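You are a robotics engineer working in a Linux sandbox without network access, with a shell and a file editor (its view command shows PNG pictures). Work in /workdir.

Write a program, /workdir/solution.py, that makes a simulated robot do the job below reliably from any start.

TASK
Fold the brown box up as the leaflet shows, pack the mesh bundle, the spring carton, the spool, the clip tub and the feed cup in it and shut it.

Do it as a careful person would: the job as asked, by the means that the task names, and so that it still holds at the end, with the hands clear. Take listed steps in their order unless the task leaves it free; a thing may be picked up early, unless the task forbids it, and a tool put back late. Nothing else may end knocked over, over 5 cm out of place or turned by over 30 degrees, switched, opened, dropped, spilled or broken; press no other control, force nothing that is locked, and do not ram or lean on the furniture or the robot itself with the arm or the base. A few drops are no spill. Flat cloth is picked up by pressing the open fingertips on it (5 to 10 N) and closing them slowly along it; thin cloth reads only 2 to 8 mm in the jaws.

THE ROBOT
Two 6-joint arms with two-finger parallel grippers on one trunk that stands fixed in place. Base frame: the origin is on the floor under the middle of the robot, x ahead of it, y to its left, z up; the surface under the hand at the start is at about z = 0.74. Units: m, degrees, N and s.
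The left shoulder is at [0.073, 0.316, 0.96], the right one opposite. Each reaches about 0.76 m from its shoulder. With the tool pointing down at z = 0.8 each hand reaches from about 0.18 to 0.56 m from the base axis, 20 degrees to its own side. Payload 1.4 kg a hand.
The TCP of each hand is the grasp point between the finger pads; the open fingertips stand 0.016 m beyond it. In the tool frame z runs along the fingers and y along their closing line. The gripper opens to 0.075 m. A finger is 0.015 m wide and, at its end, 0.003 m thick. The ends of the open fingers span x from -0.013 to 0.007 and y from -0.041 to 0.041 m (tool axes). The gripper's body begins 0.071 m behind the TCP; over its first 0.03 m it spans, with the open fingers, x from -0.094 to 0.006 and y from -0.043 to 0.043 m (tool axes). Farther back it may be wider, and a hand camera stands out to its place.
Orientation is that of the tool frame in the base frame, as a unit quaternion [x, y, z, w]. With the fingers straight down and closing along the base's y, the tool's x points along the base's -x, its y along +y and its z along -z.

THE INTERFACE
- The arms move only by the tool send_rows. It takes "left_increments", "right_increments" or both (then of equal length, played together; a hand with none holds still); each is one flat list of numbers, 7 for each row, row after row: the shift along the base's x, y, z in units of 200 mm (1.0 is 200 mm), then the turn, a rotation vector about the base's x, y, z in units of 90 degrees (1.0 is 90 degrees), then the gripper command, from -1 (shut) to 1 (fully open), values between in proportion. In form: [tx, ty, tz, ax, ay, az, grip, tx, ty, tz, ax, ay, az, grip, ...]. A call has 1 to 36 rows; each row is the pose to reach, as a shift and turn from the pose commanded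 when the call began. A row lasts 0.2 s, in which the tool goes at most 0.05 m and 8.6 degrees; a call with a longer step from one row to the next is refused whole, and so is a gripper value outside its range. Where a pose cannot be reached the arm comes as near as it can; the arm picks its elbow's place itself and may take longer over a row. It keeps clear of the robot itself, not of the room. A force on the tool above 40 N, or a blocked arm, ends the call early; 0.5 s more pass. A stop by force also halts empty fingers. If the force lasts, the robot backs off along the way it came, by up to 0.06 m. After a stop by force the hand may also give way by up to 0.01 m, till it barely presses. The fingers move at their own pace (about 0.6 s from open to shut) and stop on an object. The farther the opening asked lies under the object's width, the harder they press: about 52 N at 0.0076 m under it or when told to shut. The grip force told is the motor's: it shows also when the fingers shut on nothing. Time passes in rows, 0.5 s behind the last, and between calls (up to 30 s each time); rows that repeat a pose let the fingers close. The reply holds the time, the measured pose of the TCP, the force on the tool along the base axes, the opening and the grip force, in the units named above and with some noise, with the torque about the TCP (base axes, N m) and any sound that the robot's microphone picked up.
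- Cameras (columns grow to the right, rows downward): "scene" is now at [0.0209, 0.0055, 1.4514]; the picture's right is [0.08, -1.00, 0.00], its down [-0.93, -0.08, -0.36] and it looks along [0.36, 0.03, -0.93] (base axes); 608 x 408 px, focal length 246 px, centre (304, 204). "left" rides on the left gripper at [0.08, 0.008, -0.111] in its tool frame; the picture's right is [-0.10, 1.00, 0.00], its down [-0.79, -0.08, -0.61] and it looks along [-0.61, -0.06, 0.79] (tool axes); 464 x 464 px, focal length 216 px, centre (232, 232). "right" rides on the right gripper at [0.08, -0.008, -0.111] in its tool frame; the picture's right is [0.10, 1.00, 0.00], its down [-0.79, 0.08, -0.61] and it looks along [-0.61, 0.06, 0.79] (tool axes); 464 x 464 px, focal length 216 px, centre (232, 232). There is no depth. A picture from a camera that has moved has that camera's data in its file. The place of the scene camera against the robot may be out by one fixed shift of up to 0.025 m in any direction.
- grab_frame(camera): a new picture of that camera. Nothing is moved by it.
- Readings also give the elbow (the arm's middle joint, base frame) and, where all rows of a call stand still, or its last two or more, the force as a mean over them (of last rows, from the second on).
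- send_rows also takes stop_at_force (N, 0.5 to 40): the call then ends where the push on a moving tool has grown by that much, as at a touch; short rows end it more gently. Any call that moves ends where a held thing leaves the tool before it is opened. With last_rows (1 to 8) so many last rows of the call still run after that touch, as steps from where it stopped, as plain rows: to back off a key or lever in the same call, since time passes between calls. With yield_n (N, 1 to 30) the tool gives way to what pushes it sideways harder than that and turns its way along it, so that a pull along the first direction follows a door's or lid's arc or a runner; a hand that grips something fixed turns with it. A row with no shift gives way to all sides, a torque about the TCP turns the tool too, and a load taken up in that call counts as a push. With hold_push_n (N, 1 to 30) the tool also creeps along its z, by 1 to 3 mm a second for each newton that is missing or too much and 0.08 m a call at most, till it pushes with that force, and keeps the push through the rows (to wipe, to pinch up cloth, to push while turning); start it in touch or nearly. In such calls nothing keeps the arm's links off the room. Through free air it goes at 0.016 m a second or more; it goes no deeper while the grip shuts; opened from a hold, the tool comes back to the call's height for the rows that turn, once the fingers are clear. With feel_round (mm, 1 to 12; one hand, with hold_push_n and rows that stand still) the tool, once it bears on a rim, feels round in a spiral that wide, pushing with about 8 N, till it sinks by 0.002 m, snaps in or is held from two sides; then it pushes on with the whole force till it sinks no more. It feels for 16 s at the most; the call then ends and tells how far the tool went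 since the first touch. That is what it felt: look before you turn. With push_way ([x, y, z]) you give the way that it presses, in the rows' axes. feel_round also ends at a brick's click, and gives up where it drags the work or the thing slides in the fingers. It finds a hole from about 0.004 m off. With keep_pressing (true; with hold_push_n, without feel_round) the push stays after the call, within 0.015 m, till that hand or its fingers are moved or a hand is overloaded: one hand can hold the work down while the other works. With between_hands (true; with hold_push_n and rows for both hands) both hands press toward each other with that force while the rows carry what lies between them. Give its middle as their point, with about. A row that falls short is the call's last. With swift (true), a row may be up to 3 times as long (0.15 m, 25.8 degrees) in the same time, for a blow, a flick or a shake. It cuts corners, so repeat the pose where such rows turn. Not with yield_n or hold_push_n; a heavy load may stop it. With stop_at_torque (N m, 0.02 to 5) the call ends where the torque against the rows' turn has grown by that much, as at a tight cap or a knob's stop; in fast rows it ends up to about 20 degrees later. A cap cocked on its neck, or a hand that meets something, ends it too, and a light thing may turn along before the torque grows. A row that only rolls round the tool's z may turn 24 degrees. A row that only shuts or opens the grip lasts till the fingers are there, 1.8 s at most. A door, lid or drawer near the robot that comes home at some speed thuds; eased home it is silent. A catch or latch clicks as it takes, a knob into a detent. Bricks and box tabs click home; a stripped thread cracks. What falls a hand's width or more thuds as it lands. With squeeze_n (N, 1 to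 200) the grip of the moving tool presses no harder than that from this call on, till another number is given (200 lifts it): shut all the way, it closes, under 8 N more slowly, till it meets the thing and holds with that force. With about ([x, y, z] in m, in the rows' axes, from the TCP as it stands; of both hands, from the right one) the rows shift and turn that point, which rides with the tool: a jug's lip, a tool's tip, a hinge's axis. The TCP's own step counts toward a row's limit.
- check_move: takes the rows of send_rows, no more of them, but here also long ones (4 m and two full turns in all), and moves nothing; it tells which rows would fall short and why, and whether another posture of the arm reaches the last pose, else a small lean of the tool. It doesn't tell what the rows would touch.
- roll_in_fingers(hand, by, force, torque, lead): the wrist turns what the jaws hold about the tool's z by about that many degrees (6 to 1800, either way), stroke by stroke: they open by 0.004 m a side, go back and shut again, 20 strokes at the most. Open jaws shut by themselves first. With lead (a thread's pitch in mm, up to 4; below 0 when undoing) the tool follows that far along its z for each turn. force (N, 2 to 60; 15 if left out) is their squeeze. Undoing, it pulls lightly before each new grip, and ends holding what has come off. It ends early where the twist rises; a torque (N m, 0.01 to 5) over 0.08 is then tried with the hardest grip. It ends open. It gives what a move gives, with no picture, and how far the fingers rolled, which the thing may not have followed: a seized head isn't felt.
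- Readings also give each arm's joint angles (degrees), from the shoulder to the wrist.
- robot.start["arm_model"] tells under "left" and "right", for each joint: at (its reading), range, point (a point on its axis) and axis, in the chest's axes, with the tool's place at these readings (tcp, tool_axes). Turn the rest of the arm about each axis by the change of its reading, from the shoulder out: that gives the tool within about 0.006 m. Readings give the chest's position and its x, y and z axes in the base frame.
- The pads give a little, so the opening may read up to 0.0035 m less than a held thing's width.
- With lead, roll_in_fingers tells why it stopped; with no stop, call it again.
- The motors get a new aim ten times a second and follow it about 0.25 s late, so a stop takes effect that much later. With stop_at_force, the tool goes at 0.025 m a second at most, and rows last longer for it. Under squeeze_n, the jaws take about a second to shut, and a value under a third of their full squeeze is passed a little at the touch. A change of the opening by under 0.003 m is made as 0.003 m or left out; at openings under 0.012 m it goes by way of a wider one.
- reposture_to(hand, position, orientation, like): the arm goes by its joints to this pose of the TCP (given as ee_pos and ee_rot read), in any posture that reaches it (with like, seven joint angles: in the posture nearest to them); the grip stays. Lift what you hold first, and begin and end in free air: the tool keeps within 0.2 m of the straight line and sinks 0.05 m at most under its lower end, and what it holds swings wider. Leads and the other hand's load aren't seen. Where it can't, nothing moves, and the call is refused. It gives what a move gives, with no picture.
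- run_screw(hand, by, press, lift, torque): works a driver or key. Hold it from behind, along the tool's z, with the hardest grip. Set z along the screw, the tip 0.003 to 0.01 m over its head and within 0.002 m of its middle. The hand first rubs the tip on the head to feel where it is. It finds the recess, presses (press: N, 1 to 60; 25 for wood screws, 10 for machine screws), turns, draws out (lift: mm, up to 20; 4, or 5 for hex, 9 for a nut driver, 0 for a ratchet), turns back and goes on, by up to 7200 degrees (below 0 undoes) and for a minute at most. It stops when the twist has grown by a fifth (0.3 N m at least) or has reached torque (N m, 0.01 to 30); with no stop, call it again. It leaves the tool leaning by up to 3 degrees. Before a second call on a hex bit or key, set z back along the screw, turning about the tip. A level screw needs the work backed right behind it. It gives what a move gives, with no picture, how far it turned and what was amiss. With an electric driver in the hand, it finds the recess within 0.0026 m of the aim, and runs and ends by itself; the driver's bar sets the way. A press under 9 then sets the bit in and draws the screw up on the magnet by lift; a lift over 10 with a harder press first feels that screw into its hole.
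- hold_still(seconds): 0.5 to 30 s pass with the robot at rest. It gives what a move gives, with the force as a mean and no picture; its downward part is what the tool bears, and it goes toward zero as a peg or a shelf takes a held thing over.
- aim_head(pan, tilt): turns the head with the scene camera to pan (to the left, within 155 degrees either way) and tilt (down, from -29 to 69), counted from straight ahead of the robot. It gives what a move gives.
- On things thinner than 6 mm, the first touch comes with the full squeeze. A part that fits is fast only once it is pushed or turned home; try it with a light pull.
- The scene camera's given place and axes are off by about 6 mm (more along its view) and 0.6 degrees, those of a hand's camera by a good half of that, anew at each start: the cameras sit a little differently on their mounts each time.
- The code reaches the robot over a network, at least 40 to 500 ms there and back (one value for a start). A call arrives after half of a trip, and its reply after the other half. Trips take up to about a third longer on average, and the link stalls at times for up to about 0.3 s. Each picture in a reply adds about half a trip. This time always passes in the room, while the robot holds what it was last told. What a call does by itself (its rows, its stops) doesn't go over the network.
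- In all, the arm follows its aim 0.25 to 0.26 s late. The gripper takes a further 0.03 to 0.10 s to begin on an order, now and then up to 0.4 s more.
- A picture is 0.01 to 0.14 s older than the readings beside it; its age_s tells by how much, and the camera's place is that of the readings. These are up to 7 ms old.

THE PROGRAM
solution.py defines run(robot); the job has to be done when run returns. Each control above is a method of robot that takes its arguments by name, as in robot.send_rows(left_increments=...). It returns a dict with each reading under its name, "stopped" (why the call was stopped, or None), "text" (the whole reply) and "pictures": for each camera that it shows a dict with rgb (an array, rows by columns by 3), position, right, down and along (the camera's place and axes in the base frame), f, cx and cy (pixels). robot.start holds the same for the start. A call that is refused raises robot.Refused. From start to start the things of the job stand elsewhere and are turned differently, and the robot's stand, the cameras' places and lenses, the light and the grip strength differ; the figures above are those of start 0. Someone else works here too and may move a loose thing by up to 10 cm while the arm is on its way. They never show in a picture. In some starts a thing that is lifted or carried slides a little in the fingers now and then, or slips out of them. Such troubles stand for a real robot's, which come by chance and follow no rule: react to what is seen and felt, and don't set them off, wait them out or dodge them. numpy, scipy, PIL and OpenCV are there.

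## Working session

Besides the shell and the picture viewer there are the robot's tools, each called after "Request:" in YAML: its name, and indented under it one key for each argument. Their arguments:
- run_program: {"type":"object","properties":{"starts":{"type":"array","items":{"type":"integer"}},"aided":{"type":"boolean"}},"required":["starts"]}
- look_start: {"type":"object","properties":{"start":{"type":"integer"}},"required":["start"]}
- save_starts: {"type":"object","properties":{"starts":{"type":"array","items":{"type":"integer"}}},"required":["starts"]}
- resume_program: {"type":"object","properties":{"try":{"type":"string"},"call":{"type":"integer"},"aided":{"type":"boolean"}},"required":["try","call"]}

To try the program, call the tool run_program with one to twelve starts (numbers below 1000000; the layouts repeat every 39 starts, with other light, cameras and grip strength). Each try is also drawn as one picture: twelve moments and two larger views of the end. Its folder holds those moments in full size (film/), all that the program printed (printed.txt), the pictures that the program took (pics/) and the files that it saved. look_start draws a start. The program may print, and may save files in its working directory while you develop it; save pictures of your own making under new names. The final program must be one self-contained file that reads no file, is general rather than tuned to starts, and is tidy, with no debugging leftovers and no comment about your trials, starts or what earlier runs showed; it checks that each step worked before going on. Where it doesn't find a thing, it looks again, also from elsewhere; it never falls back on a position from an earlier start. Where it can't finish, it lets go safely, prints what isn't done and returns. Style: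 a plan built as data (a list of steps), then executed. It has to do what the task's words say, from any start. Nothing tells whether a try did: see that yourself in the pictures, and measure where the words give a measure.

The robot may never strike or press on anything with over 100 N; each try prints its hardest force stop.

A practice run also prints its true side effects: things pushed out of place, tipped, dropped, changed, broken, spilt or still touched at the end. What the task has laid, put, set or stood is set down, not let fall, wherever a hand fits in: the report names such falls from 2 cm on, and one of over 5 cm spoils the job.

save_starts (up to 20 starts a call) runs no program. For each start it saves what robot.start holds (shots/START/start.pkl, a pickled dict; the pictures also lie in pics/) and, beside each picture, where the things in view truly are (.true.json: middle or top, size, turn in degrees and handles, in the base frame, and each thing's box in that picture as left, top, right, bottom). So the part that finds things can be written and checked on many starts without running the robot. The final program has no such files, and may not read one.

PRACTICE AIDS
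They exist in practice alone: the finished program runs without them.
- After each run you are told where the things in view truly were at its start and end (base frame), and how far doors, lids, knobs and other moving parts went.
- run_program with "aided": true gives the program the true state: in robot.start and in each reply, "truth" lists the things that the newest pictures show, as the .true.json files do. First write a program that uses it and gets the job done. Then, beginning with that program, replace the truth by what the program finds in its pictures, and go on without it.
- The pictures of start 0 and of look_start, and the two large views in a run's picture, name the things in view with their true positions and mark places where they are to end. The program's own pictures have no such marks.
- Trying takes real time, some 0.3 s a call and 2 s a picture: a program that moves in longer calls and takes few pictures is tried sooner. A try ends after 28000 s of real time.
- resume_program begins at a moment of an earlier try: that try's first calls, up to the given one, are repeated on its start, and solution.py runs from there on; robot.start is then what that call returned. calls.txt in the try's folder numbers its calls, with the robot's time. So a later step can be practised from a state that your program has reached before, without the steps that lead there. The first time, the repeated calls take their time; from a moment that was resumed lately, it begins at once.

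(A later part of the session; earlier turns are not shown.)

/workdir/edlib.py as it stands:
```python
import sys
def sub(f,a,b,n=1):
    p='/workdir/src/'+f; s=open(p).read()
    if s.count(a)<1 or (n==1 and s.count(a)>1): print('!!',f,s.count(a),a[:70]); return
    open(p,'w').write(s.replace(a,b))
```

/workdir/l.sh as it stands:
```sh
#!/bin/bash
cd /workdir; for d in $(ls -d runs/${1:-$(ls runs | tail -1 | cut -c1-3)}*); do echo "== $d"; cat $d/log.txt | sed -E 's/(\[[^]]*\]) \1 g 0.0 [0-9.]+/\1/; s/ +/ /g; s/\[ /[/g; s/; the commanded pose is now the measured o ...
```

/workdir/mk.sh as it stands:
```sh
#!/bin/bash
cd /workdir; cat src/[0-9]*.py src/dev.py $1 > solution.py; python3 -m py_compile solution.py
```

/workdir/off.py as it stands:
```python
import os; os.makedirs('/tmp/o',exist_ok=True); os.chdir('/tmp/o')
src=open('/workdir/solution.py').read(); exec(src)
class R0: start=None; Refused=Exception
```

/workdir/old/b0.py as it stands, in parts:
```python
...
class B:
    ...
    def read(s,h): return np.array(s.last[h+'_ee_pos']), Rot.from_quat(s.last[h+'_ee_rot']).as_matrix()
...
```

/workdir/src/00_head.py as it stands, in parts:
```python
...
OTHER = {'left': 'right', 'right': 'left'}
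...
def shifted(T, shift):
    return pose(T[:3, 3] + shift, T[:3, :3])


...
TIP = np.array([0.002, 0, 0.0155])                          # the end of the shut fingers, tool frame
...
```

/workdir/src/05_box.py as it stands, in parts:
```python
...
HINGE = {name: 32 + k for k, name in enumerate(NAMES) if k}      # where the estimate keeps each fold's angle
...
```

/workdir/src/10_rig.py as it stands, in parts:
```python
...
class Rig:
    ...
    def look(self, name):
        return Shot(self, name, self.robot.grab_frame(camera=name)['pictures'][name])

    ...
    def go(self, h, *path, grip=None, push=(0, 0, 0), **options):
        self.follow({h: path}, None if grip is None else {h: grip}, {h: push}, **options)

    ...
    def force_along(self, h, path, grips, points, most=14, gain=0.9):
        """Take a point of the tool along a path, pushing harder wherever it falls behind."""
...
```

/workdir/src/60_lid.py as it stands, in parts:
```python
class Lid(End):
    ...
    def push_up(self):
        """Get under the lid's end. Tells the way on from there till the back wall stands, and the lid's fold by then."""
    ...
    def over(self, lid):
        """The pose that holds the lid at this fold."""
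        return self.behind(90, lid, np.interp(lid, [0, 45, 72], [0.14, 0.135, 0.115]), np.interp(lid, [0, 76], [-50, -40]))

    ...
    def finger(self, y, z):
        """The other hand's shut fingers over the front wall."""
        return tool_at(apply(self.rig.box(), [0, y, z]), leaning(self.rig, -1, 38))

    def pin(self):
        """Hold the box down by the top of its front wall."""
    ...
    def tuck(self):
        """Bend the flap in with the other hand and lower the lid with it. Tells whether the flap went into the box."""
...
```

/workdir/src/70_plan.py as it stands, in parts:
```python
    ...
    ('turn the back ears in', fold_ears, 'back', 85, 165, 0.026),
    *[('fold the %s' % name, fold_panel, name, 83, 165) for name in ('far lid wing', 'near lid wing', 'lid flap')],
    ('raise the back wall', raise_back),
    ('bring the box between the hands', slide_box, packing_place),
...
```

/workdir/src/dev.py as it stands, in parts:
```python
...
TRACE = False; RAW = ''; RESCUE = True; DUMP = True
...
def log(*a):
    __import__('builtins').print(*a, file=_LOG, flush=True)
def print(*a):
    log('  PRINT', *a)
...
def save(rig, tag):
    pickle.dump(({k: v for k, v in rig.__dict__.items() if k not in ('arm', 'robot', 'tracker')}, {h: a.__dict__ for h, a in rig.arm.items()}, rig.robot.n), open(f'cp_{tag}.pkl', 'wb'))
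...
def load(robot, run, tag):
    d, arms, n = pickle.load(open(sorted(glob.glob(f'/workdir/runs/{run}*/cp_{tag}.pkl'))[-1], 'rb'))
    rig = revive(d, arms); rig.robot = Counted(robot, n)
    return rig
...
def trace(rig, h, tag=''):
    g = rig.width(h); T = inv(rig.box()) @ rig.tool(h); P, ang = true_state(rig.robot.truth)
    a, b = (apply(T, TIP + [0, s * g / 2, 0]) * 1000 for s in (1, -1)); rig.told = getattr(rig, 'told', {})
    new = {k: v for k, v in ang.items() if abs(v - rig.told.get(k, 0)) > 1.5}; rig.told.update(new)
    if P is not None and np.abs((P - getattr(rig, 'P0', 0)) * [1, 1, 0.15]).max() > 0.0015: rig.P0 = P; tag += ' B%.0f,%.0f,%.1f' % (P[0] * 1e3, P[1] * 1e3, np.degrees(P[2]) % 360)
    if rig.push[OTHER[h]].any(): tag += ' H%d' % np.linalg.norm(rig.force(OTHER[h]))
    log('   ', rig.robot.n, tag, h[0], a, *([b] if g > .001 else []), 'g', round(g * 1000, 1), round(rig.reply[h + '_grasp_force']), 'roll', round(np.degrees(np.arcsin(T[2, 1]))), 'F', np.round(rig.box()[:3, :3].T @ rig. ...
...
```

View /workdir/runs/112_start0/film.png

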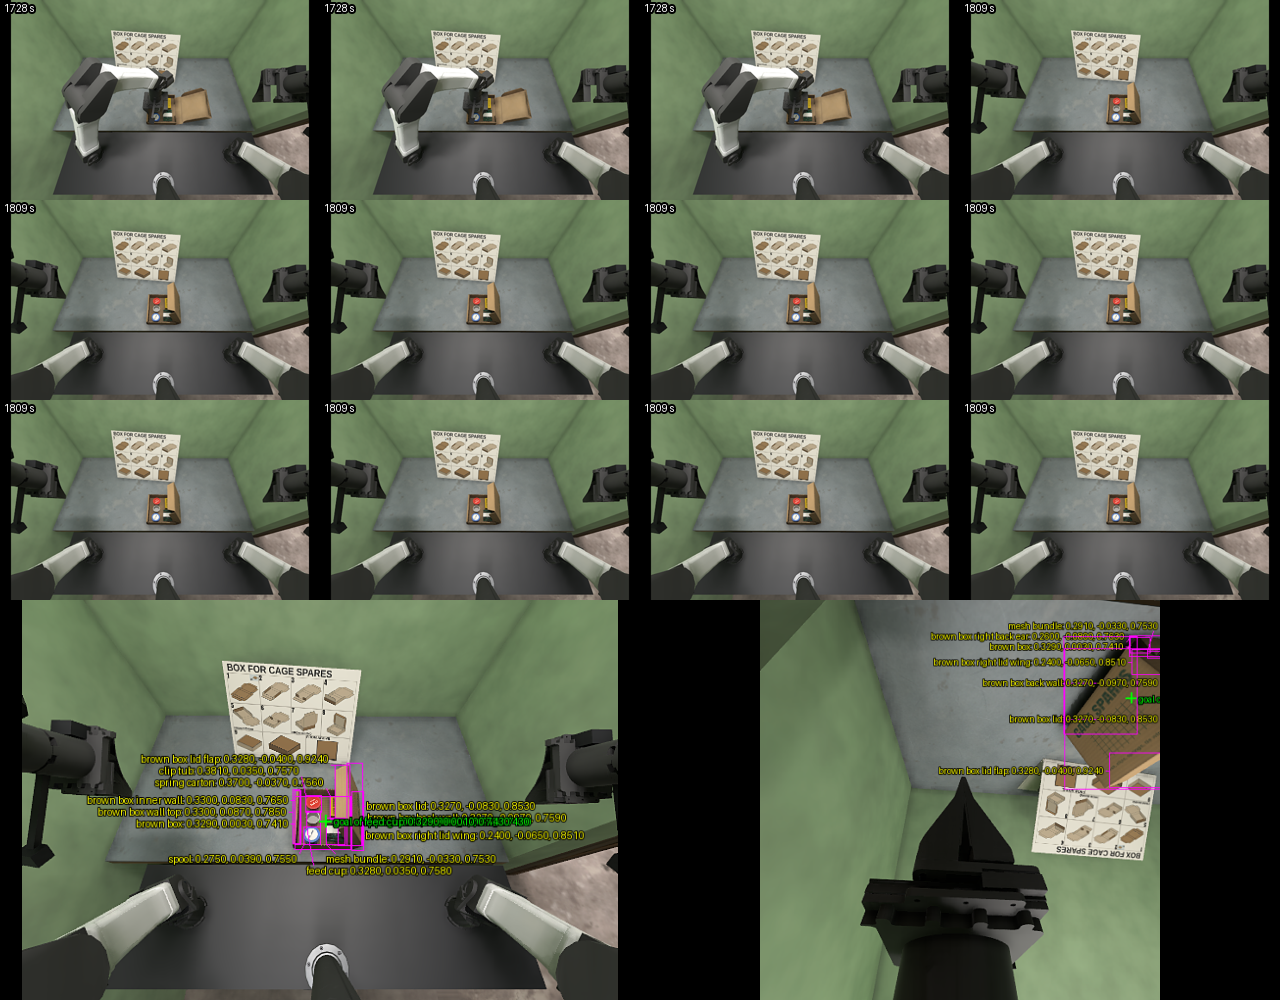

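```bash
cd /workdir; cut -c1-260 runs/091_start25/log.txt | head -12; grep -h -o -E "(RLW|LLW)=[0-9/]+" runs/08[0-9]*/log.txt runs/09[01]*/log.txt | uniq | tail -12; python3 - <<'E'
import pickle,glob,numpy as np
exec(open('/workdir/off.py').read())
import builtins
for f in glob.glob('/workdir/runs/091*/cp_*.pkl'):
    try:
        d=pickle.load(open(f,'rb'))
        d=d[0] if isinstance(d,tuple) else d
        builtins.print(f, {k:round(np.degrees(d['state'][HINGE[k]])) for k in HINGE})
    except Exception as e: builtins.print(f,e)
E
cat src/40_fold.py
```

```text
STATE box 357 114 176.2 BW=34 FW=89 IW=100 LBE=92 LFE=90 LLW=84 LS=88 L=2 LF=90 RBE=87 RFE=90 RLW=87 RS=88 WT=79
  stop l [ -2.1 -87.1  43. ] [ -2.1 -87.1  43. ] g 0.0 41.2 roll -37.4 F [ 0  1 17] box 357 114 176.2 
room 26.341657386431663 0.011763688669279439
  [49.  0.] r [ -1.6 209.1 134.9] [ -1.6 209.1 134.9] g 0.0 40.6 roll 60.1 F [-1  2 -1] box 357 114 176.2 BW=47
  [76.  0.] r [ -0.3 134.4 176.4] [ -0.3 134.4 176.4] g 0.0 41.1 roll 53.5 F [ 2  1 -1] box 357 114 176.2 BW=70 L=7
  [90. 14.] r [ -0.9  58.2 179.3] [ -0.9  58.2 179.3] g 0.0 41.1 roll 48.3 F [4 4 0] box 357 114 176.2 BW=91 L=11 RBE=90
  [90. 42.] r [  0.4  -1.6 148. ] [  0.4  -1.6 148. ] g 0.0 41.3 roll 44.8 F [5 6 1] box 357 114 176.5 BW=91 L=39 RBE=90
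  [90. 70.] r [ -0.5 -24.3  91.1] [ -0.5 -24.3  91.1] g 0.0 41.2 roll 41.3 F [2 4 2] box 357 114 176.3 BW=91 L=67 RBE=90
CHECKPOINT ajar call 598
  flap l [ -1.6 -87.6  56.9] [ -1.6 -87.6  56.9] g 0.0 41.6 roll -38.4 F [ 0  1 -1] box 357 114 176.5 BW=91 L=67 RBE=90
  pre r [ -0.4 -22.3  70.3] [ -0.4 -22.3  70.3] g 0.0 40.7 roll 39.2 F [1 3 4] box 357 114 176.5 BW=91 L=76 RBE=90
  pushed l [ -1.3 -72.7  55. ] [ -1.3 -72.7  55. ] g 0.0 42.2 roll -37.6 F [-2 -3 -1] box 357 112 176.4 BW=90 L=77 LF=108 RBE=90
LLW=133
LLW=161
LLW=84
RLW=165
LLW=84
RLW=87
LLW=84
RLW=87
LLW=84
RLW=87
LLW=84
RLW=87
/workdir/runs/091_start25/cp_tucked.pkl {'front wall': 89, 'wall top': 79, 'inner wall': 100, 'back wall': 34, 'lid': 2, 'lid flap': 90, 'right side': 88, 'right front ear': 90, 'right back ear': 87, 'right lid wing': 87, 'left side': 88, 'left front ear': 90, 'left back ear': 92, 'left lid wing': 84}
/workdir/runs/091_start25/cp_down.pkl {'front wall': 89, 'wall top': 79, 'inner wall': 100, 'back wall': 34, 'lid': 2, 'lid flap': 90, 'right side': 88, 'right front ear': 90, 'right back ear': 87, 'right lid wing': 87, 'left side': 88, 'left front ear': 90, 'left back ear': 92, 'left lid wing': 84}
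/workdir/runs/091_start25/cp_ajar.pkl {'front wall': 89, 'wall top': 79, 'inner wall': 100, 'back wall': 34, 'lid': 2, 'lid flap': 90, 'right side': 88, 'right front ear': 90, 'right back ear': 87, 'right lid wing': 87, 'left side': 88, 'left front ear': 90, 'left back ear': 92, 'left lid wing': 84}


# ---------------------------------------------------------------- folding

GRIP = 4700         # newtons a metre of asked opening
NAIL = 0.0025       # thickness of a fingertip


def outer_face(fold, radius):
    """A point on the underside of a folded panel, outward and upward from the top of its crease."""
    return radius * polar(fold) + CARD / 2 * (polar(fold - 90) - [0, 1])


class Straddle:
    """One hand astride a crease that lies on the table: its inner finger holds the blank down
    while its outer finger works the panel."""

    def __init__(self, rig, name, along=0.0):
        self.rig, self.name, self.panel, self.along, self.drift = rig, name, PANELS[name], along, 0.0
        self.length, choices = self.panel.length, []
        for self.hand in HANDS:
            for self.way in (1, -1):
                self.aim_at(0.02)
                path = [self.pose(lean, 0.045) for lean in (0, 20, 40)]
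                choices.append((rig.arm[self.hand].room(path), self.hand, self.way))
        _, self.hand, self.way = max(choices)

    def aim_at(self, inside):
        """Choose the inner fingertip's place, so far inside the crease."""
        box = self.rig.box()
        self.out, self.axis = box[:3, :3] @ self.panel.out, box[:3, :3] @ self.panel.axis
        self.anchor = apply(box, self.panel.crease) - (inside + self.drift) * self.out + self.along * self.way * self.axis
        self.upright = axes(-Z, self.way * self.axis) @ rot(Y, -4)

    def pose(self, lean, opening, height=0.0):
        """The hand leaning inward, with its inner fingertip over the anchor."""
        R = rot(self.axis, lean) @ self.upright
        return pose(self.anchor + height * Z + self.reach(lean, opening / 2) - R @ TIP, R)

    def reach(self, lean, distance):
        return distance * rot(self.axis, lean) @ self.out

    def press(self, lean, opening, force, moment=0.0):
        return np.r_[-force * Z, np.cross(self.reach(lean, opening / 2), force * Z) + moment * self.axis]

    def hover(self):
        """Go over the crease and look how far the panel is folded."""
        self.aim_at(0.02)
        self.rig.travel(self.hand, self.pose(0, 0.06, 0.07), 0.085, 0.075)
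        observe(self.rig, self.hand, (self.name, 0, 100))
        return self.rig.angle(self.name)

    def land(self, inside, opening, within):
        """Set one fingertip on the blank and one on the table. Tells the lean that this takes."""
        rig, h, lean = self.rig, self.hand, -np.degrees(CARD / opening)
        for again in range(3):
            if again:
                rig.go(h, shifted(rig.goal[h], 0.01 * Z))
            self.aim_at(inside)
            rig.go(h, self.pose(lean, opening, max(0.008, apply(rig.goal[h], TIP)[2] - TABLE)), self.pose(lean, opening, 0.008), grip=opening)
            rig.settle(h)
            rig.go(h, *[self.pose(lean, opening)] * 2, push=[np.zeros(3), -18 * Z], step=0.004)
            tip = apply(rig.tool(h), TIP) - self.reach(lean, opening / 2)
            miss = (tip - self.anchor) @ self.out - self.drift
            self.anchor, self.upright = tip, rot(self.axis, -lean) @ rig.tool(h)[:3, :3]
            self.drift += 0.8 * miss
            if abs(miss) < within:
                break
        return lean

    def most_lean(self, least):
        return max([least] + [lean for lean in (32, 36, 40) if self.rig.arm[self.hand].room([self.pose(lean, self.length)]) > 8])

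    def play(self, steps):
        """Go through (lean, opening, squeeze, moment, force) steps with the inner finger pressed down.
        If the arm is stopped, the stroke ends there."""
        with contextlib.suppress(Failed):
            self.rig.go(self.hand, *[self.pose(*s[:2]) for s in steps], grip=[s[1] - s[2] for s in steps],
                        push=[self.press(s[0], s[1], s[4], s[3]) for s in steps], step=0.02, rest=2, loose=True, squeeze_n=200)

    def let_go(self, lean, opening):
        """Open the jaws and stand the hand up with the blank still held; then take the load off."""
        rig, h = self.rig, self.hand
        steps = [(lean, width) for width in np.linspace(rig.width(h), opening, 4)[1:]] + [(lean / 2, opening), (0, opening)]
        self.play([(*step, 0, 0, 15) for step in steps])
        rig.go(h, rig.goal[h], shifted(rig.goal[h], 0.012 * Z), rest=0)

    def rock(self, angle, inside):
        """With the inner finger so far inside the crease, squeeze the panel's edge and lean the hand over,
        so that the edge rides up on the outer finger."""
        rig, h, flat = self.rig, self.hand, angle < 5
        edge = outer_face(angle, self.length)[0]
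        first = self.land(0.007, edge + 0.017, 0.003) - 0.6 * flat
        self.anchor, span = self.anchor + (0.007 - inside) * self.out, inside + edge
        rig.go(h, self.pose(first, span), push=self.press(first, span, 7), rest=0)
        rig.go(h, self.pose(first, span), push=self.press(first, span, 7), grip=span - 0.001, rest=4, loose=True)
        self.anchor = apply(rig.tool(h), TIP) - self.reach(first, rig.width(h) / 2)
        force = 27 if flat else 25
        rig.go(h, self.pose(first, span), push=self.press(first, span, force + 1), rest=0, loose=True)
        rig.go(h, self.pose(first, span), push=rig.push[h], grip=span - 0.014, squeeze_n=23 if flat else 19, rest=5, loose=True)
        span, most = rig.width(h), self.most_lean(28)
        asked = span - rig.reply[h + '_grasp_force'] / GRIP
        leans = np.linspace(first, most, 20)
        self.play([(lean, opening, opening - asked, 0.15 * (lean > first), force - 0.13 * lean)
                   for lean, opening in zip(leans, span - 0.003 * (leans / 40) ** 2)])
        self.let_go(most, edge + 0.017)

    def wind(self, angle, target):
        """Close the jaws on a raised panel, so that it slides up, and bear down on it with the outer finger."""
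        length, radius = self.length, 0.77 * self.length
        lean = self.land(min(0.068 - outer_face(angle, length)[0], 0.054), 0.075, 0.004)
        self.rig.go(self.hand, self.pose(lean, 0.075), push=self.press(lean, 0.075, 20), rest=0)
        heel = np.array([(apply(self.rig.box(), self.panel.crease) - self.anchor) @ self.out + NAIL, 0])
        steps, most = [], min(self.most_lean(34), bearing(outer_face(125, radius) + heel))
        for fold in np.r_[np.arange(angle + 6, min(target, 125), 6), np.arange(125, target + 1, 4)]:
            tip = outer_face(fold, radius) + heel
            lean = np.interp(fold, [max(62, angle), 115], [0, most]) if fold < 125 else min(most, bearing(tip))
            if fold - lean < 90:
                opening = (outer_face(fold, length) + heel) @ polar(lean)
            else:
                opening = tip @ polar(fold - 90) / (polar(lean) @ polar(fold - 90))
            steps.append((lean, opening - NAIL, np.interp(fold, [125, 145], [0.001, 0.002]), np.interp(fold, [115, 128, 145], [0.1, 0, -0.35]),
                          np.interp(fold, [60, 80, 120, 140], [24, 20, 20, 27])))
        self.play(steps)
        self.let_go(min(25, lean), 0.075)


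def fold_panel(rig, name, rest, over):
    """Fold a panel over, to so many degrees, until it stands at rest degrees by itself."""
    slide_box(rig, work_place)
    grip = Straddle(rig, named(rig, name))
    park(rig, OTHER[grip.hand])
    angle, before, winds, winding = grip.hover(), -np.inf, 0, False
    for _ in range(10):
        if angle >= rest - 2 * winds:
            return
        stuck = angle < before + 2
        winding = angle > 45 or (not winding and angle > 22 if stuck else angle > 29)
        if winding:
            grip.wind(angle, over + 2 * winds)
            winds += angle > 58
        else:
            grip.rock(angle, 0.003)
        before, angle = angle, grip.hover()
    raise Failed('the %s stands at %d degrees' % (name, angle))


def break_inner_crease(rig):
    """Start the fold between the front wall's top and the inner wall, while the hand has room for it."""
    grip = Straddle(rig, 'inner wall', 0.022)
    park(rig, OTHER[grip.hand])
    for _ in range(6):
        angle = grip.hover()
        if angle >= 19:
            return
        grip.rock(angle, 0.001)
    raise Failed('the inner wall stays flat')


def straighten_side(rig, name):
    """Press a side up again that has sagged."""
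    grip = Straddle(rig, named(rig, name))
    park(rig, OTHER[grip.hand])
    grip.wind(grip.hover(), 98)
    if grip.hover() < 74:
        raise Failed('the %s stands at %d degrees' % (name, rig.angle(grip.name)))
```

```bash
cd /workdir; cat > e.py <<'E'
def run(robot):
    global TRACE
    rig = load(robot, '110_start0', 32); L = Lid(rig); h = L.hand; other = OTHER[h]
    L.pin()
    path, lid = L.push_up()
    path += [L.over(fold) for fold in np.linspace(lid, 70, 2 + int((70 - lid) / 7))[1:]]
    rig.force_along(h, path, 0.0, TIP, most=4)
    log(L.tuck())
    rig.go(other, L.finger(-0.11, 0.075), step=0.01)
    save(rig, 'tucked'); log('tucked', rig.robot.n); TRACE = True
    for force in (4, 10, 18):
        rig.go(h, L.over(90), push=-force * Z, step=0.005); rig.look('scene'); trace(rig, h)
    for k in range(1, 8):
        rig.go(h, shifted(L.over(90), (k * 0.004 - 0.008) * Z), step=0.006); rig.look('scene'); trace(rig, h)
E
./mk.sh e.py
```

```text
(no output)
```

Request:
resume_program:
  try: "110_start0"
  call: 786
  aided: true

```text
start 0: the program ran to its end; ended at 1806 s after 54 calls; force stops 0; side effects: spares lid is still touched; picture: runs/113_start0/film.png
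truly, at the start (base frame, m): brown box middle [0.38, 0.136, 0.741], turned -176.0 degrees; mesh bundle middle [0.323, 0.534, 0.75], turned 56.0 degrees; brown box inside top [0.38, 0.134, 0.743], turned -176.0 degrees; spring carton middle [0.298, -0.258, 0.753], turned 9.0 degrees; spool middle [0.361, 0.371, 0.752], turned 5.0 degrees; clip tub middle [0.489, 0.439, 0.754], turned 139.0 degrees; feed cup middle [0.405, -0.374, 0.755], turned 1.0 degrees; brown box right back ear middle [0.275, 0.021, 0.741], turned to 0.0 degrees (shut 90.0, open 0.0); brown box right lid wing middle [0.291, -0.085, 0.741], turned to 0.0 degrees (shut 90.0, open 0.0); brown box back wall middle [0.387, 0.028, 0.741], turned to -0.0 degrees (shut 90.0, open 0.0); brown box lid middle [0.394, -0.075, 0.741], turned to 0.0 degrees (shut 90.0, open 0.0); brown box right side middle [0.267, 0.128, 0.741], turned to 0.0 degrees (shut 90.0, open 0.0); brown box lid flap middle [0.401, -0.173, 0.741], turned to 0.0 degrees (shut 90.0, open 0.0); brown box left lid wing middle [0.498, -0.071, 0.741], turned to 0.0 degrees (shut 90.0, open 0.0); brown box left back ear middle [0.5, 0.036, 0.741], turned to 0.0 degrees (shut 90.0, open 0.0); brown box right front ear middle [0.26, 0.238, 0.741], turned to -0.0 degrees (shut 90.0, open 0.0)
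truly, at the end (base frame, m): brown box middle [0.329, 0.003, 0.741], turned 179.0 degrees; mesh bundle middle [0.291, -0.033, 0.753], turned -1.0 degrees; brown box inside top [0.329, 0.001, 0.743], turned 179.0 degrees; spring carton middle [0.37, -0.037, 0.756], turned 0.0 degrees; spool middle [0.275, 0.039, 0.755], turned -26.0 degrees; clip tub middle [0.381, 0.035, 0.757], turned 124.0 degrees; feed cup middle [0.328, 0.035, 0.758], turned 29.0 degrees; brown box lid middle [0.329, -0.006, 0.799], turned to 83.2 degrees (shut 90.0, open 0.0); brown box lid flap middle [0.33, 0.077, 0.797], turned to 90.0 degrees (shut 90.0, open 0.0); brown box wall top middle [0.33, 0.086, 0.785], turned to 77.5 degrees (shut 90.0, open 0.0); brown box front wall middle [0.33, 0.09, 0.763], turned to 89.5 degrees (shut 90.0, open 0.0); brown box inner wall middle [0.33, 0.082, 0.765], turned to 101.3 degrees (shut 90.0, open 0.0); brown box left lid wing middle [0.416, -0.002, 0.784], turned to 87.5 degrees (shut 90.0, open 0.0); brown box right lid wing middle [0.241, 0.001, 0.784], turned to 88.4 degrees (shut 90.0, open 0.0); brown box left side middle [0.42, 0.001, 0.763], turned to 89.6 degrees (shut 90.0, open 0.0); brown box right side middle [0.237, 0.004, 0.763], turned to 89.5 degrees (shut 90.0, open 0.0)
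truly, parts that move: brown box right back ear turns from 90 (shut) to 0 (open) degrees: 0 at the start, 0 to 93.6 on the way, 93.6 at the end; brown box right lid wing turns from 90 (shut) to 0 (open) degrees: 0 at the start, 0 to 88.5 on the way, 88.4 at the end; brown box back wall turns from 90 (shut) to 0 (open) degrees: -0 at the start, -0 to 90.7 on the way, 90.7 at the end; brown box lid turns from 90 (shut) to 0 (open) degrees: 0 at the start, -0.1 to 93.2 on the way, 83.2 at the end; brown box right side turns from 90 (shut) to 0 (open) degrees: 0 at the start, 0 to 89.6 on the way, 89.5 at the end; brown box lid flap turns from 90 (shut) to 0 (open) degrees: 0 at the start, 0 to 107.2 on the way, 90 at the end; brown box left lid wing turns from 90 (shut) to 0 (open) degrees: 0 at the start, 0 to 87.5 on the way, 87.5 at the end; brown box left back ear turns from 90 (shut) to 0 (open) degrees: 0 at the start, 0 to 93 on the way, 93 at the end
```

```bash
cd /workdir; ./l.sh | cut -c1-220
```

```text
== runs/113_start0
 788 l 214 0.85 (334 5 180) e[5 2 1.1] WT=74/78 FL=88/84 LBE=97/93
True
tucked 820
 821 B329,3,179.1 r [0.9 -23.7 41. ] g 0.0 40 38 F [0 0 4] L=93 FL=90
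 822 r [0.9 -23.7 41. ] g 0.0 40 38 F [0 0 4]
 823 r [0.5 -22.8 39.6] g 0.0 40 38 F [-1 0 10]
 824 r [0.5 -22.8 39.6] g 0.0 40 38 F [-1 0 10]
 825 r [1.3 -21.5 37.7] g 0.0 40 38 F [1 0 17]
 826 r [1.3 -21.5 37.7] g 0.0 40 38 F [1 0 17]
 827 r [0.8 -26.5 41.7] g 0.0 40 39 F [0 0 1]
 828 r [0.8 -26.5 41.7] g 0.0 40 39 F [0 0 1]
 829 r [1.9 -25.7 42.9] g 0.0 40 39 F [-1 1 -1] L=92
 830 r [1.9 -25.7 42.9] g 0.0 40 39 F [-1 1 -1]
 831 r [2.2 -25.5 48.5] g 0.0 40 39 F [0 0 -1] L=90
 832 r [2.2 -25.5 48.5] g 0.0 40 39 F [0 0 -1]
 833 r [0.8 -26.5 54.1] g 0.0 40 39 F [0 0 -1]
 834 r [0.8 -26.5 54.1] g 0.0 40 39 F [0 0 -1]
 835 r [0.6 -26.5 56.9] g 0.0 40 39 F [0 -1 -2] L=87
 836 r [0.6 -26.5 56.9] g 0.0 40 39 F [0 -1 -2]
 837 r [-1. -27.6 63.5] g 0.0 40 39 F [1 0 -2] L=85
 838 r [-1. -27.6 63.5] g 0.0 40 39 F [1 0 -2]
 839 r [-1.3 -27.8 66.6] g 0.0 40 39 F [0 1 -1]
 840 r [-1.3 -27.8 66.6] g 0.0 40 39 F [0 1 -1]
20:45
```

```bash
cd /workdir; grep -h -E "^#2[1-6]" runs/10[3-9]_start0/log.txt /dev/null; grep -l "^#22" runs/10*_start0/log.txt
```

```text
#21 turn the back ears in @430 t930
#22 fold the far lid wing @506 t1050
#23 fold the near lid wing @557 t1185
#24 fold the lid flap @598 t1287
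#25 bring the box between the hands @639 t1392
#26 raise the back wall @668 t1445
#21 turn the back ears in @430 t0
#26 raise the back wall @668 t0
runs/106_start0/log.txt
```

```bash
cd /workdir; python3 - <<'E'
exec(open('/workdir/edlib.py').read())
sub('src/70_plan.py', """    *[('fold the %s' % name, fold_panel, name, 83, 165) for name in ('far lid wing', 'near lid wing', 'lid flap')],
""", """    *[('fold the %s' % name, fold_panel, name, 73, 148) for name in ('far lid wing', 'near lid wing')],
    ('fold the lid flap', fold_panel, 'lid flap', 76, 154),
""")
E
printf "def run(robot): dev_run(robot)\n" > e.py; ./mk.sh e.py; cat s.sh g.sh
```

```text
#!/bin/bash
# s.sh RUN : troubles of each start
cd /workdir; for d in runs/$1*; do echo "== $d"; grep -E '^#|PRINT|Error|File' $d/log.txt | sed -E 's/; the commanded pose.*//; s/ +/ /g; s/stopped in row/row/; s/PRINT [^:]*:/ -/; s/the force on the tool passed its limit at//; s/\(the readings.*//' | cut -c1-110 | awk '/^#/{h=$0; next} {if(h)print h; h=""; print} END{print h}'; done; date +%H:%M
#!/bin/bash
# g.sh RUN START FROM TO : log between steps
cd /workdir; awk -v a="#$3" -v b="#$(( ${4:-$3} + 1 ))" '$1==a{p=1} $1==b{p=0} p' runs/$1*_start$2/log.txt | sed -E 's/ +/ /g; s/\[ /[/g; s/; the commanded pose is now the measured one//; s/\| stopped.*//; s/send_rows //; s/roll //' | cut -c1-${W:-170}
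Traceback (most recent call last):
  File "<stdin>", line 2, in <module>
  File "<string>", line 3, in sub
FileNotFoundError: [Errno 2] No such file or directory: '/workdir/src/src/70_plan.py'
```

Request:
run_program:
  starts: [17,4,10,28]
  aided: true

```text
start 17: the program ran to its end; ended at 1881 s after 853 calls; force stops 2, the hardest at 40 N; side effects: none; picture: runs/114_start17/film.png
truly, at the start (base frame, m): brown box middle [0.411, 0.209, 0.741], turned 173.0 degrees; mesh bundle middle [0.536, 0.513, 0.75], turned -80.0 degrees; brown box inside top [0.41, 0.207, 0.743], turned 173.0 degrees; spring carton middle [0.249, -0.258, 0.753], turned 73.0 degrees; spool middle [0.424, 0.462, 0.752], turned 146.0 degrees; clip tub middle [0.606, 0.379, 0.754], turned 63.0 degrees; feed cup middle [0.494, -0.153, 0.755], turned -151.0 degrees; brown box right front ear middle [0.311, 0.332, 0.741], turned to -0.0 degrees (shut 90.0, open 0.0); brown box lid flap middle [0.374, -0.099, 0.741], turned to 0.0 degrees (shut 90.0, open 0.0); brown box inner wall middle [0.429, 0.365, 0.741], turned to 0.0 degrees (shut 90.0, open 0.0); brown box wall top middle [0.426, 0.341, 0.741], turned to -0.0 degrees (shut 90.0, open 0.0); brown box front wall middle [0.423, 0.316, 0.741], turned to -0.0 degrees (shut 90.0, open 0.0); brown box right side middle [0.298, 0.222, 0.741], turned to 0.0 degrees (shut 90.0, open 0.0); brown box lid middle [0.386, -0.001, 0.741], turned to 0.0 degrees (shut 90.0, open 0.0); brown box right lid wing middle [0.282, 0.008, 0.741], turned to 0.0 degrees (shut 90.0, open 0.0); brown box left lid wing middle [0.488, -0.016, 0.741], turned to 0.0 degrees (shut 90.0, open 0.0)
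truly, at the end (base frame, m): brown box middle [0.339, 0.046, 0.741], turned 179.0 degrees; mesh bundle middle [0.301, 0.009, 0.753], turned 0.0 degrees; brown box inside top [0.339, 0.045, 0.743], turned 179.0 degrees; spring carton middle [0.383, 0.004, 0.756], turned -1.0 degrees; spool middle [0.284, 0.083, 0.755], turned 116.0 degrees; clip tub middle [0.391, 0.08, 0.757], turned 96.0 degrees; feed cup middle [0.338, 0.078, 0.758], turned -152.0 degrees; brown box wall top middle [0.34, 0.13, 0.785], turned to 77.9 degrees (shut 90.0, open 0.0); brown box front wall middle [0.34, 0.133, 0.763], turned to 89.5 degrees (shut 90.0, open 0.0); brown box inner wall middle [0.34, 0.126, 0.765], turned to 100.9 degrees (shut 90.0, open 0.0); brown box lid flap middle [0.34, 0.123, 0.761], turned to 89.2 degrees (shut 90.0, open 0.0); brown box right side middle [0.248, 0.047, 0.763], turned to 89.5 degrees (shut 90.0, open 0.0); brown box right lid wing middle [0.252, 0.045, 0.765], turned to 87.5 degrees (shut 90.0, open 0.0); brown box lid middle [0.339, 0.042, 0.781], turned to 91.9 degrees (shut 90.0, open 0.0)
truly, parts that move: brown box right front ear turns from 90 (shut) to 0 (open) degrees: -0 at the start, -23.9 to 155.5 on the way, 89.6 at the end; brown box lid flap turns from 90 (shut) to 0 (open) degrees: 0 at the start, 0 to 167.3 on the way, 89.2 at the end; brown box inner wall turns from 90 (shut) to 0 (open) degrees: 0 at the start, 0 to 130.4 on the way, 100.9 at the end; brown box wall top turns from 90 (shut) to 0 (open) degrees: -0 at the start, -1.2 to 80.5 on the way, 77.9 at the end; brown box front wall turns from 90 (shut) to 0 (open) degrees: -0 at the start, -0.7 to 91.5 on the way, 89.5 at the end; brown box right side turns from 90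 (shut) to 0 (open) degrees: 0 at the start, 0 to 144.9 on the way, 89.5 at the end; brown box lid turns from 90 (shut) to 0 (open) degrees: 0 at the start, -2.1 to 91.9 on the way, 91.9 at the end; brown box right lid wing turns from 90 (shut) to 0 (open) degrees: 0 at the start, 0 to 159 on the way, 87.5 at the end

start 4: the program ran to its end; ended at 2010 s after 1055 calls; force stops 1, the hardest at 40 N; side effects: none; picture: runs/114_start4/film.png
truly, at the start (base frame, m): brown box middle [0.286, -0.059, 0.741], turned -4.0 degrees; mesh bundle middle [0.301, 0.34, 0.75], turned 115.0 degrees; brown box inside top [0.286, -0.058, 0.743], turned -4.0 degrees; spring carton middle [0.361, -0.518, 0.753], turned 166.0 degrees; spool middle [0.393, 0.386, 0.752], turned -105.0 degrees; clip tub middle [0.451, 0.272, 0.754], turned -94.0 degrees; feed cup middle [0.415, -0.327, 0.755], turned 109.0 degrees; brown box lid middle [0.302, 0.151, 0.741], turned to 0.0 degrees (shut 90.0, open 0.0); brown box right lid wing middle [0.405, 0.146, 0.741], turned to 0.0 degrees (shut 90.0, open 0.0); brown box lid flap middle [0.309, 0.25, 0.741], turned to 0.0 degrees (shut 90.0, open 0.0); brown box back wall middle [0.294, 0.049, 0.741], turned to -0.0 degrees (shut 90.0, open 0.0); brown box left lid wing middle [0.199, 0.162, 0.741], turned to 0.0 degrees (shut 90.0, open 0.0); brown box right back ear middle [0.406, 0.039, 0.741], turned to 0.0 degrees (shut 90.0, open 0.0); brown box front wall middle [0.278, -0.167, 0.741], turned to -0.0 degrees (shut 90.0, open 0.0); brown box wall top middle [0.276, -0.192, 0.741], turned to -0.0 degrees (shut 90.0, open 0.0); brown box right front ear middle [0.39, -0.178, 0.741], turned to -0.0 degrees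 (shut 90.0, open 0.0)
truly, at the end (base frame, m): brown box middle [0.338, -0.021, 0.741], turned 1.0 degrees; mesh bundle middle [0.301, -0.071, 0.753], turned -179.0 degrees; brown box inside top [0.338, -0.019, 0.743], turned 1.0 degrees; spring carton middle [0.376, -0.079, 0.756], turned -180.0 degrees; spool middle [0.283, -0.019, 0.755], turned -116.0 degrees; clip tub middle [0.4, -0.036, 0.757], turned -120.0 degrees; feed cup middle [0.339, -0.023, 0.758], turned 125.0 degrees; brown box wall top middle [0.34, -0.104, 0.785], turned to 82.9 degrees (shut 90.0, open 0.0); brown box lid flap middle [0.34, -0.097, 0.787], turned to 94.2 degrees (shut 90.0, open 0.0); brown box left front ear middle [0.276, -0.106, 0.762], turned to 89.6 degrees (shut 90.0, open 0.0); brown box front wall middle [0.34, -0.108, 0.763], turned to 89.4 degrees (shut 90.0, open 0.0); brown box inner wall middle [0.34, -0.101, 0.764], turned to 96.0 degrees (shut 90.0, open 0.0); brown box left back ear middle [0.27, 0.061, 0.762], turned to 90.1 degrees (shut 90.0, open 0.0); brown box left lid wing middle [0.251, -0.022, 0.778], turned to 89.2 degrees (shut 90.0, open 0.0); brown box lid middle [0.338, -0.015, 0.795], turned to 83.0 degrees (shut 90.0, open 0.0); brown box back wall middle [0.337, 0.066, 0.763], turned to 89.9 degrees (shut 90.0, open 0.0)
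truly, parts that move: brown box lid turns from 90 (shut) to 0 (open) degrees: 0 at the start, -2 to 95.1 on the way, 83 at the end; brown box right lid wing turns from 90 (shut) to 0 (open) degrees: 0 at the start, 0 to 166.4 on the way, 89.6 at the end; brown box lid flap turns from 90 (shut) to 0 (open) degrees: 0 at the start, 0 to 167.3 on the way, 94.2 at the end; brown box back wall turns from 90 (shut) to 0 (open) degrees: -0 at the start, -1.1 to 89.9 on the way, 89.9 at the end; brown box left lid wing turns from 90 (shut) to 0 (open) degrees: 0 at the start, 0 to 166.2 on the way, 89.2 at the end; brown box right back ear turns from 90 (shut) to 0 (open) degrees: 0 at the start, -15.3 to 172 on the way, 91.2 at the end; brown box front wall turns from 90 (shut) to 0 (open) degrees: -0 at the start, -10.6 to 90.7 on the way, 89.4 at the end; brown box wall top turns from 90 (shut) to 0 (open) degrees: -0 at the start, -1.2 to 83.8 on the way, 82.9 at the end

start 10: the program ran to its end; ended at 585 s after 270 calls; force stops 0; side effects: none; picture: runs/114_start10/film.png
truly, at the start (base frame, m): brown box middle [0.516, 0.19, 0.741], turned -173.0 degrees; mesh bundle middle [0.383, 0.436, 0.75], turned 58.0 degrees; brown box inside top [0.516, 0.189, 0.743], turned -173.0 degrees; spring carton middle [0.385, -0.114, 0.753], turned -88.0 degrees; spool middle [0.578, 0.434, 0.752], turned -7.0 degrees; clip tub middle [0.707, 0.422, 0.754], turned 27.0 degrees; feed cup middle [0.667, -0.315, 0.755], turned -136.0 degrees; brown box right front ear middle [0.389, 0.285, 0.741], turned to -0.0 degrees (shut 90.0, open 0.0); brown box right back ear middle [0.417, 0.069, 0.741], turned to 0.0 degrees (shut 90.0, open 0.0);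 brown box inner wall middle [0.495, 0.347, 0.741], turned to 0.0 degrees (shut 90.0, open 0.0); brown box wall top middle [0.498, 0.322, 0.741], turned to -0.0 degrees (shut 90.0, open 0.0); brown box right lid wing middle [0.44, -0.035, 0.741], turned to 0.0 degrees (shut 90.0, open 0.0); brown box right side middle [0.403, 0.176, 0.741], turned to 0.0 degrees (shut 90.0, open 0.0); brown box front wall middle [0.502, 0.298, 0.741], turned to -0.0 degrees (shut 90.0, open 0.0); brown box lid middle [0.543, -0.019, 0.741], turned to 0.0 degrees (shut 90.0, open 0.0); brown box back wall middle [0.529, 0.083, 0.741], turned to -0.0 degrees (shut 90.0, open 0.0)
truly, at the end (base frame, m): brown box middle [0.399, 0.141, 0.741], turned -177.0 degrees; mesh bundle middle [0.383, 0.436, 0.75], turned 58.0 degrees; brown box inside top [0.399, 0.14, 0.743], turned -177.0 degrees; spring carton middle [0.406, -0.342, 0.753], turned -180.0 degrees; spool middle [0.578, 0.434, 0.752], turned -7.0 degrees; clip tub middle [0.48, 0.421, 0.754], turned 11.0 degrees; feed cup middle [0.49, -0.342, 0.755], turned -136.0 degrees; brown box right front ear middle [0.281, 0.245, 0.746], turned to 0.9 degrees (shut 90.0, open 0.0); brown box inner wall middle [0.39, 0.297, 0.749], turned to 20.5 degrees (shut 90.0, open 0.0); brown box wall top middle [0.392, 0.274, 0.742], turned to -0.9 degrees (shut 90.0, open 0.0); brown box front wall middle [0.393, 0.249, 0.742], turned to 0.3 degrees (shut 90.0, open 0.0); brown box right side middle [0.286, 0.135, 0.745], turned to 10.0 degrees (shut 90.0, open 0.0); brown box left front ear middle [0.489, 0.257, 0.763], turned to -0.5 degrees (shut 90.0, open 0.0); brown box lid flap middle [0.416, -0.168, 0.742], turned to 0.0 degrees (shut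 90.0, open 0.0); brown box right lid wing middle [0.307, -0.078, 0.742], turned to 0.1 degrees (shut 90.0, open 0.0)
truly, parts that move: brown box right front ear turns from 90 (shut) to 0 (open) degrees: -0 at the start, -0 to 0.9 on the way, 0.9 at the end; brown box right back ear turns from 90 (shut) to 0 (open) degrees: 0 at the start, 0 to 1.4 on the way, 1.3 at the end; brown box inner wall turns from 90 (shut) to 0 (open) degrees: 0 at the start, 0 to 40.9 on the way, 20.5 at the end; brown box wall top turns from 90 (shut) to 0 (open) degrees: -0 at the start, -1.2 to 2.4 on the way, -0.9 at the end; brown box right lid wing turns from 90 (shut) to 0 (open) degrees: 0 at the start, 0 to 0.1 on the way, 0.1 at the end; brown box right side turns from 90 (shut) to 0 (open) degrees: 0 at the start, -1.9 to 10 on the way, 10 at the end; brown box front wall turns from 90 (shut) to 0 (open) degrees: -0 at the start, -1.2 to 0.6 on the way, 0.3 at the end; brown box lid turns from 90 (shut) to 0 (open) degrees: 0 at the start, -0.2 to 0.1 on the way, -0.2 at the end

start 28: the program ran to its end; ended at 1703 s after 873 calls; force stops 1, the hardest at 40 N; side effects: none; picture: runs/114_start28/film.png
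truly, at the start (base frame, m): brown box middle [0.392, -0.004, 0.741], turned -169.0 degrees; mesh bundle middle [0.265, 0.246, 0.75], turned 71.0 degrees; brown box inside top [0.392, -0.006, 0.743], turned -169.0 degrees; spring carton middle [0.348, -0.561, 0.753], turned -50.0 degrees; spool middle [0.411, 0.269, 0.752], turned 139.0 degrees; clip tub middle [0.576, 0.28, 0.754], turned 125.0 degrees; feed cup middle [0.442, -0.534, 0.755], turned -104.0 degrees; brown box front wall middle [0.371, 0.102, 0.741], turned to -0.0 degrees (shut 90.0, open 0.0); brown box wall top middle [0.366, 0.127, 0.741], turned to -0.0 degrees (shut 90.0, open 0.0); brown box right front ear middle [0.259, 0.082, 0.741], turned to -0.0 degrees (shut 90.0, open 0.0); brown box inner wall middle [0.361, 0.151, 0.741], turned to 0.0 degrees (shut 90.0, open 0.0); brown box right side middle [0.281, -0.026, 0.741], turned to 0.0 degrees (shut 90.0, open 0.0); brown box left front ear middle [0.481, 0.127, 0.741], turned to -0.0 degrees (shut 90.0, open 0.0); brown box left side middle [0.503, 0.019, 0.741], turned to 0.0 degrees (shut 90.0, open 0.0); brown box back wall middle [0.414, -0.11, 0.741], turned to -0.0 degrees (shut 90.0, open 0.0); brown box right back ear middle [0.303, -0.132, 0.741], turned to 0.0 degrees (shut 90.0, open 0.0)
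truly, at the end (base frame, m): brown box middle [0.337, -0.032, 0.741], turned 178.0 degrees; mesh bundle middle [0.296, -0.066, 0.753], turned -2.0 degrees; brown box inside top [0.337, -0.033, 0.743], turned 178.0 degrees; spring carton middle [0.375, -0.072, 0.756], turned -3.0 degrees; spool middle [0.281, 0.007, 0.755], turned 122.0 degrees; clip tub middle [0.389, 0.003, 0.757], turned 94.0 degrees; feed cup middle [0.335, 0.002, 0.758], turned -75.0 degrees; brown box right back ear middle [0.268, -0.112, 0.763], turned to 92.6 degrees (shut 90.0, open 0.0); brown box back wall middle [0.335, -0.118, 0.763], turned to 89.7 degrees (shut 90.0, open 0.0); brown box wall top middle [0.34, 0.052, 0.785], turned to 77.3 degrees (shut 90.0, open 0.0); brown box left back ear middle [0.402, -0.115, 0.763], turned to 94.9 degrees (shut 90.0, open 0.0); brown box right front ear middle [0.275, 0.053, 0.763], turned to 89.6 degrees (shut 90.0, open 0.0); brown box front wall middle [0.34, 0.055, 0.763], turned to 89.5 degrees (shut 90.0, open 0.0); brown box inner wall middle [0.34, 0.048, 0.765], turned to 101.5 degrees (shut 90.0, open 0.0)
truly, parts that move: brown box front wall turns from 90 (shut) to 0 (open) degrees: -0 at the start, -0.5 to 90.7 on the way, 89.5 at the end; brown box wall top turns from 90 (shut) to 0 (open) degrees: -0 at the start, -1.1 to 80 on the way, 77.3 at the end; brown box right front ear turns from 90 (shut) to 0 (open) degrees: -0 at the start, -32.1 to 156.6 on the way, 89.6 at the end; brown box inner wall turns from 90 (shut) to 0 (open) degrees: 0 at the start, 0 to 130.4 on the way, 101.5 at the end; brown box right side turns from 90 (shut) to 0 (open) degrees: 0 at the start, 0 to 147.9 on the way, 88.4 at the end; brown box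 left front ear turns from 90 (shut) to 0 (open) degrees: -0 at the start, -16.9 to 170.8 on the way, 89.5 at the end; brown box left side turns from 90 (shut) to 0 (open) degrees: 0 at the start, 0 to 142.3 on the way, 89.6 at the end; brown box back wall turns from 90 (shut) to 0 (open) degrees: -0 at the start, -0.3 to 89.7 on the way, 89.7 at the end
```

```bash
cd /workdir; ./s.sh 114 | cut -c1-200
```

```text
== runs/114_start10
#12 fold the near side up @213 t453
  - the box is not to be made out
  - the box is not to be made out
  - the box is not to be made out
  - the box is not to be made out
  - fold the near side up; square the blank; turn the front ears in; crease the inner wall; straighten the far
#end @270 t585 pics 52
== runs/114_start17
#end @853 t1881 pics 103
== runs/114_start28
#7 get the clip tub out of the way @65 t125
  - the clip tub is not in the fingers
#end @873 t1703 pics 110
== runs/114_start4
#28 pack the mesh bundle @823 t1597
  - the mesh bundle is not in its place
#32 shut the lid @914 t1770
  - the lid is not down
  - the lid is not down
  - the lid is not down
  - the lid is not down
  - shut the lid
#end @1055 t2010 pics 123
21:03
```

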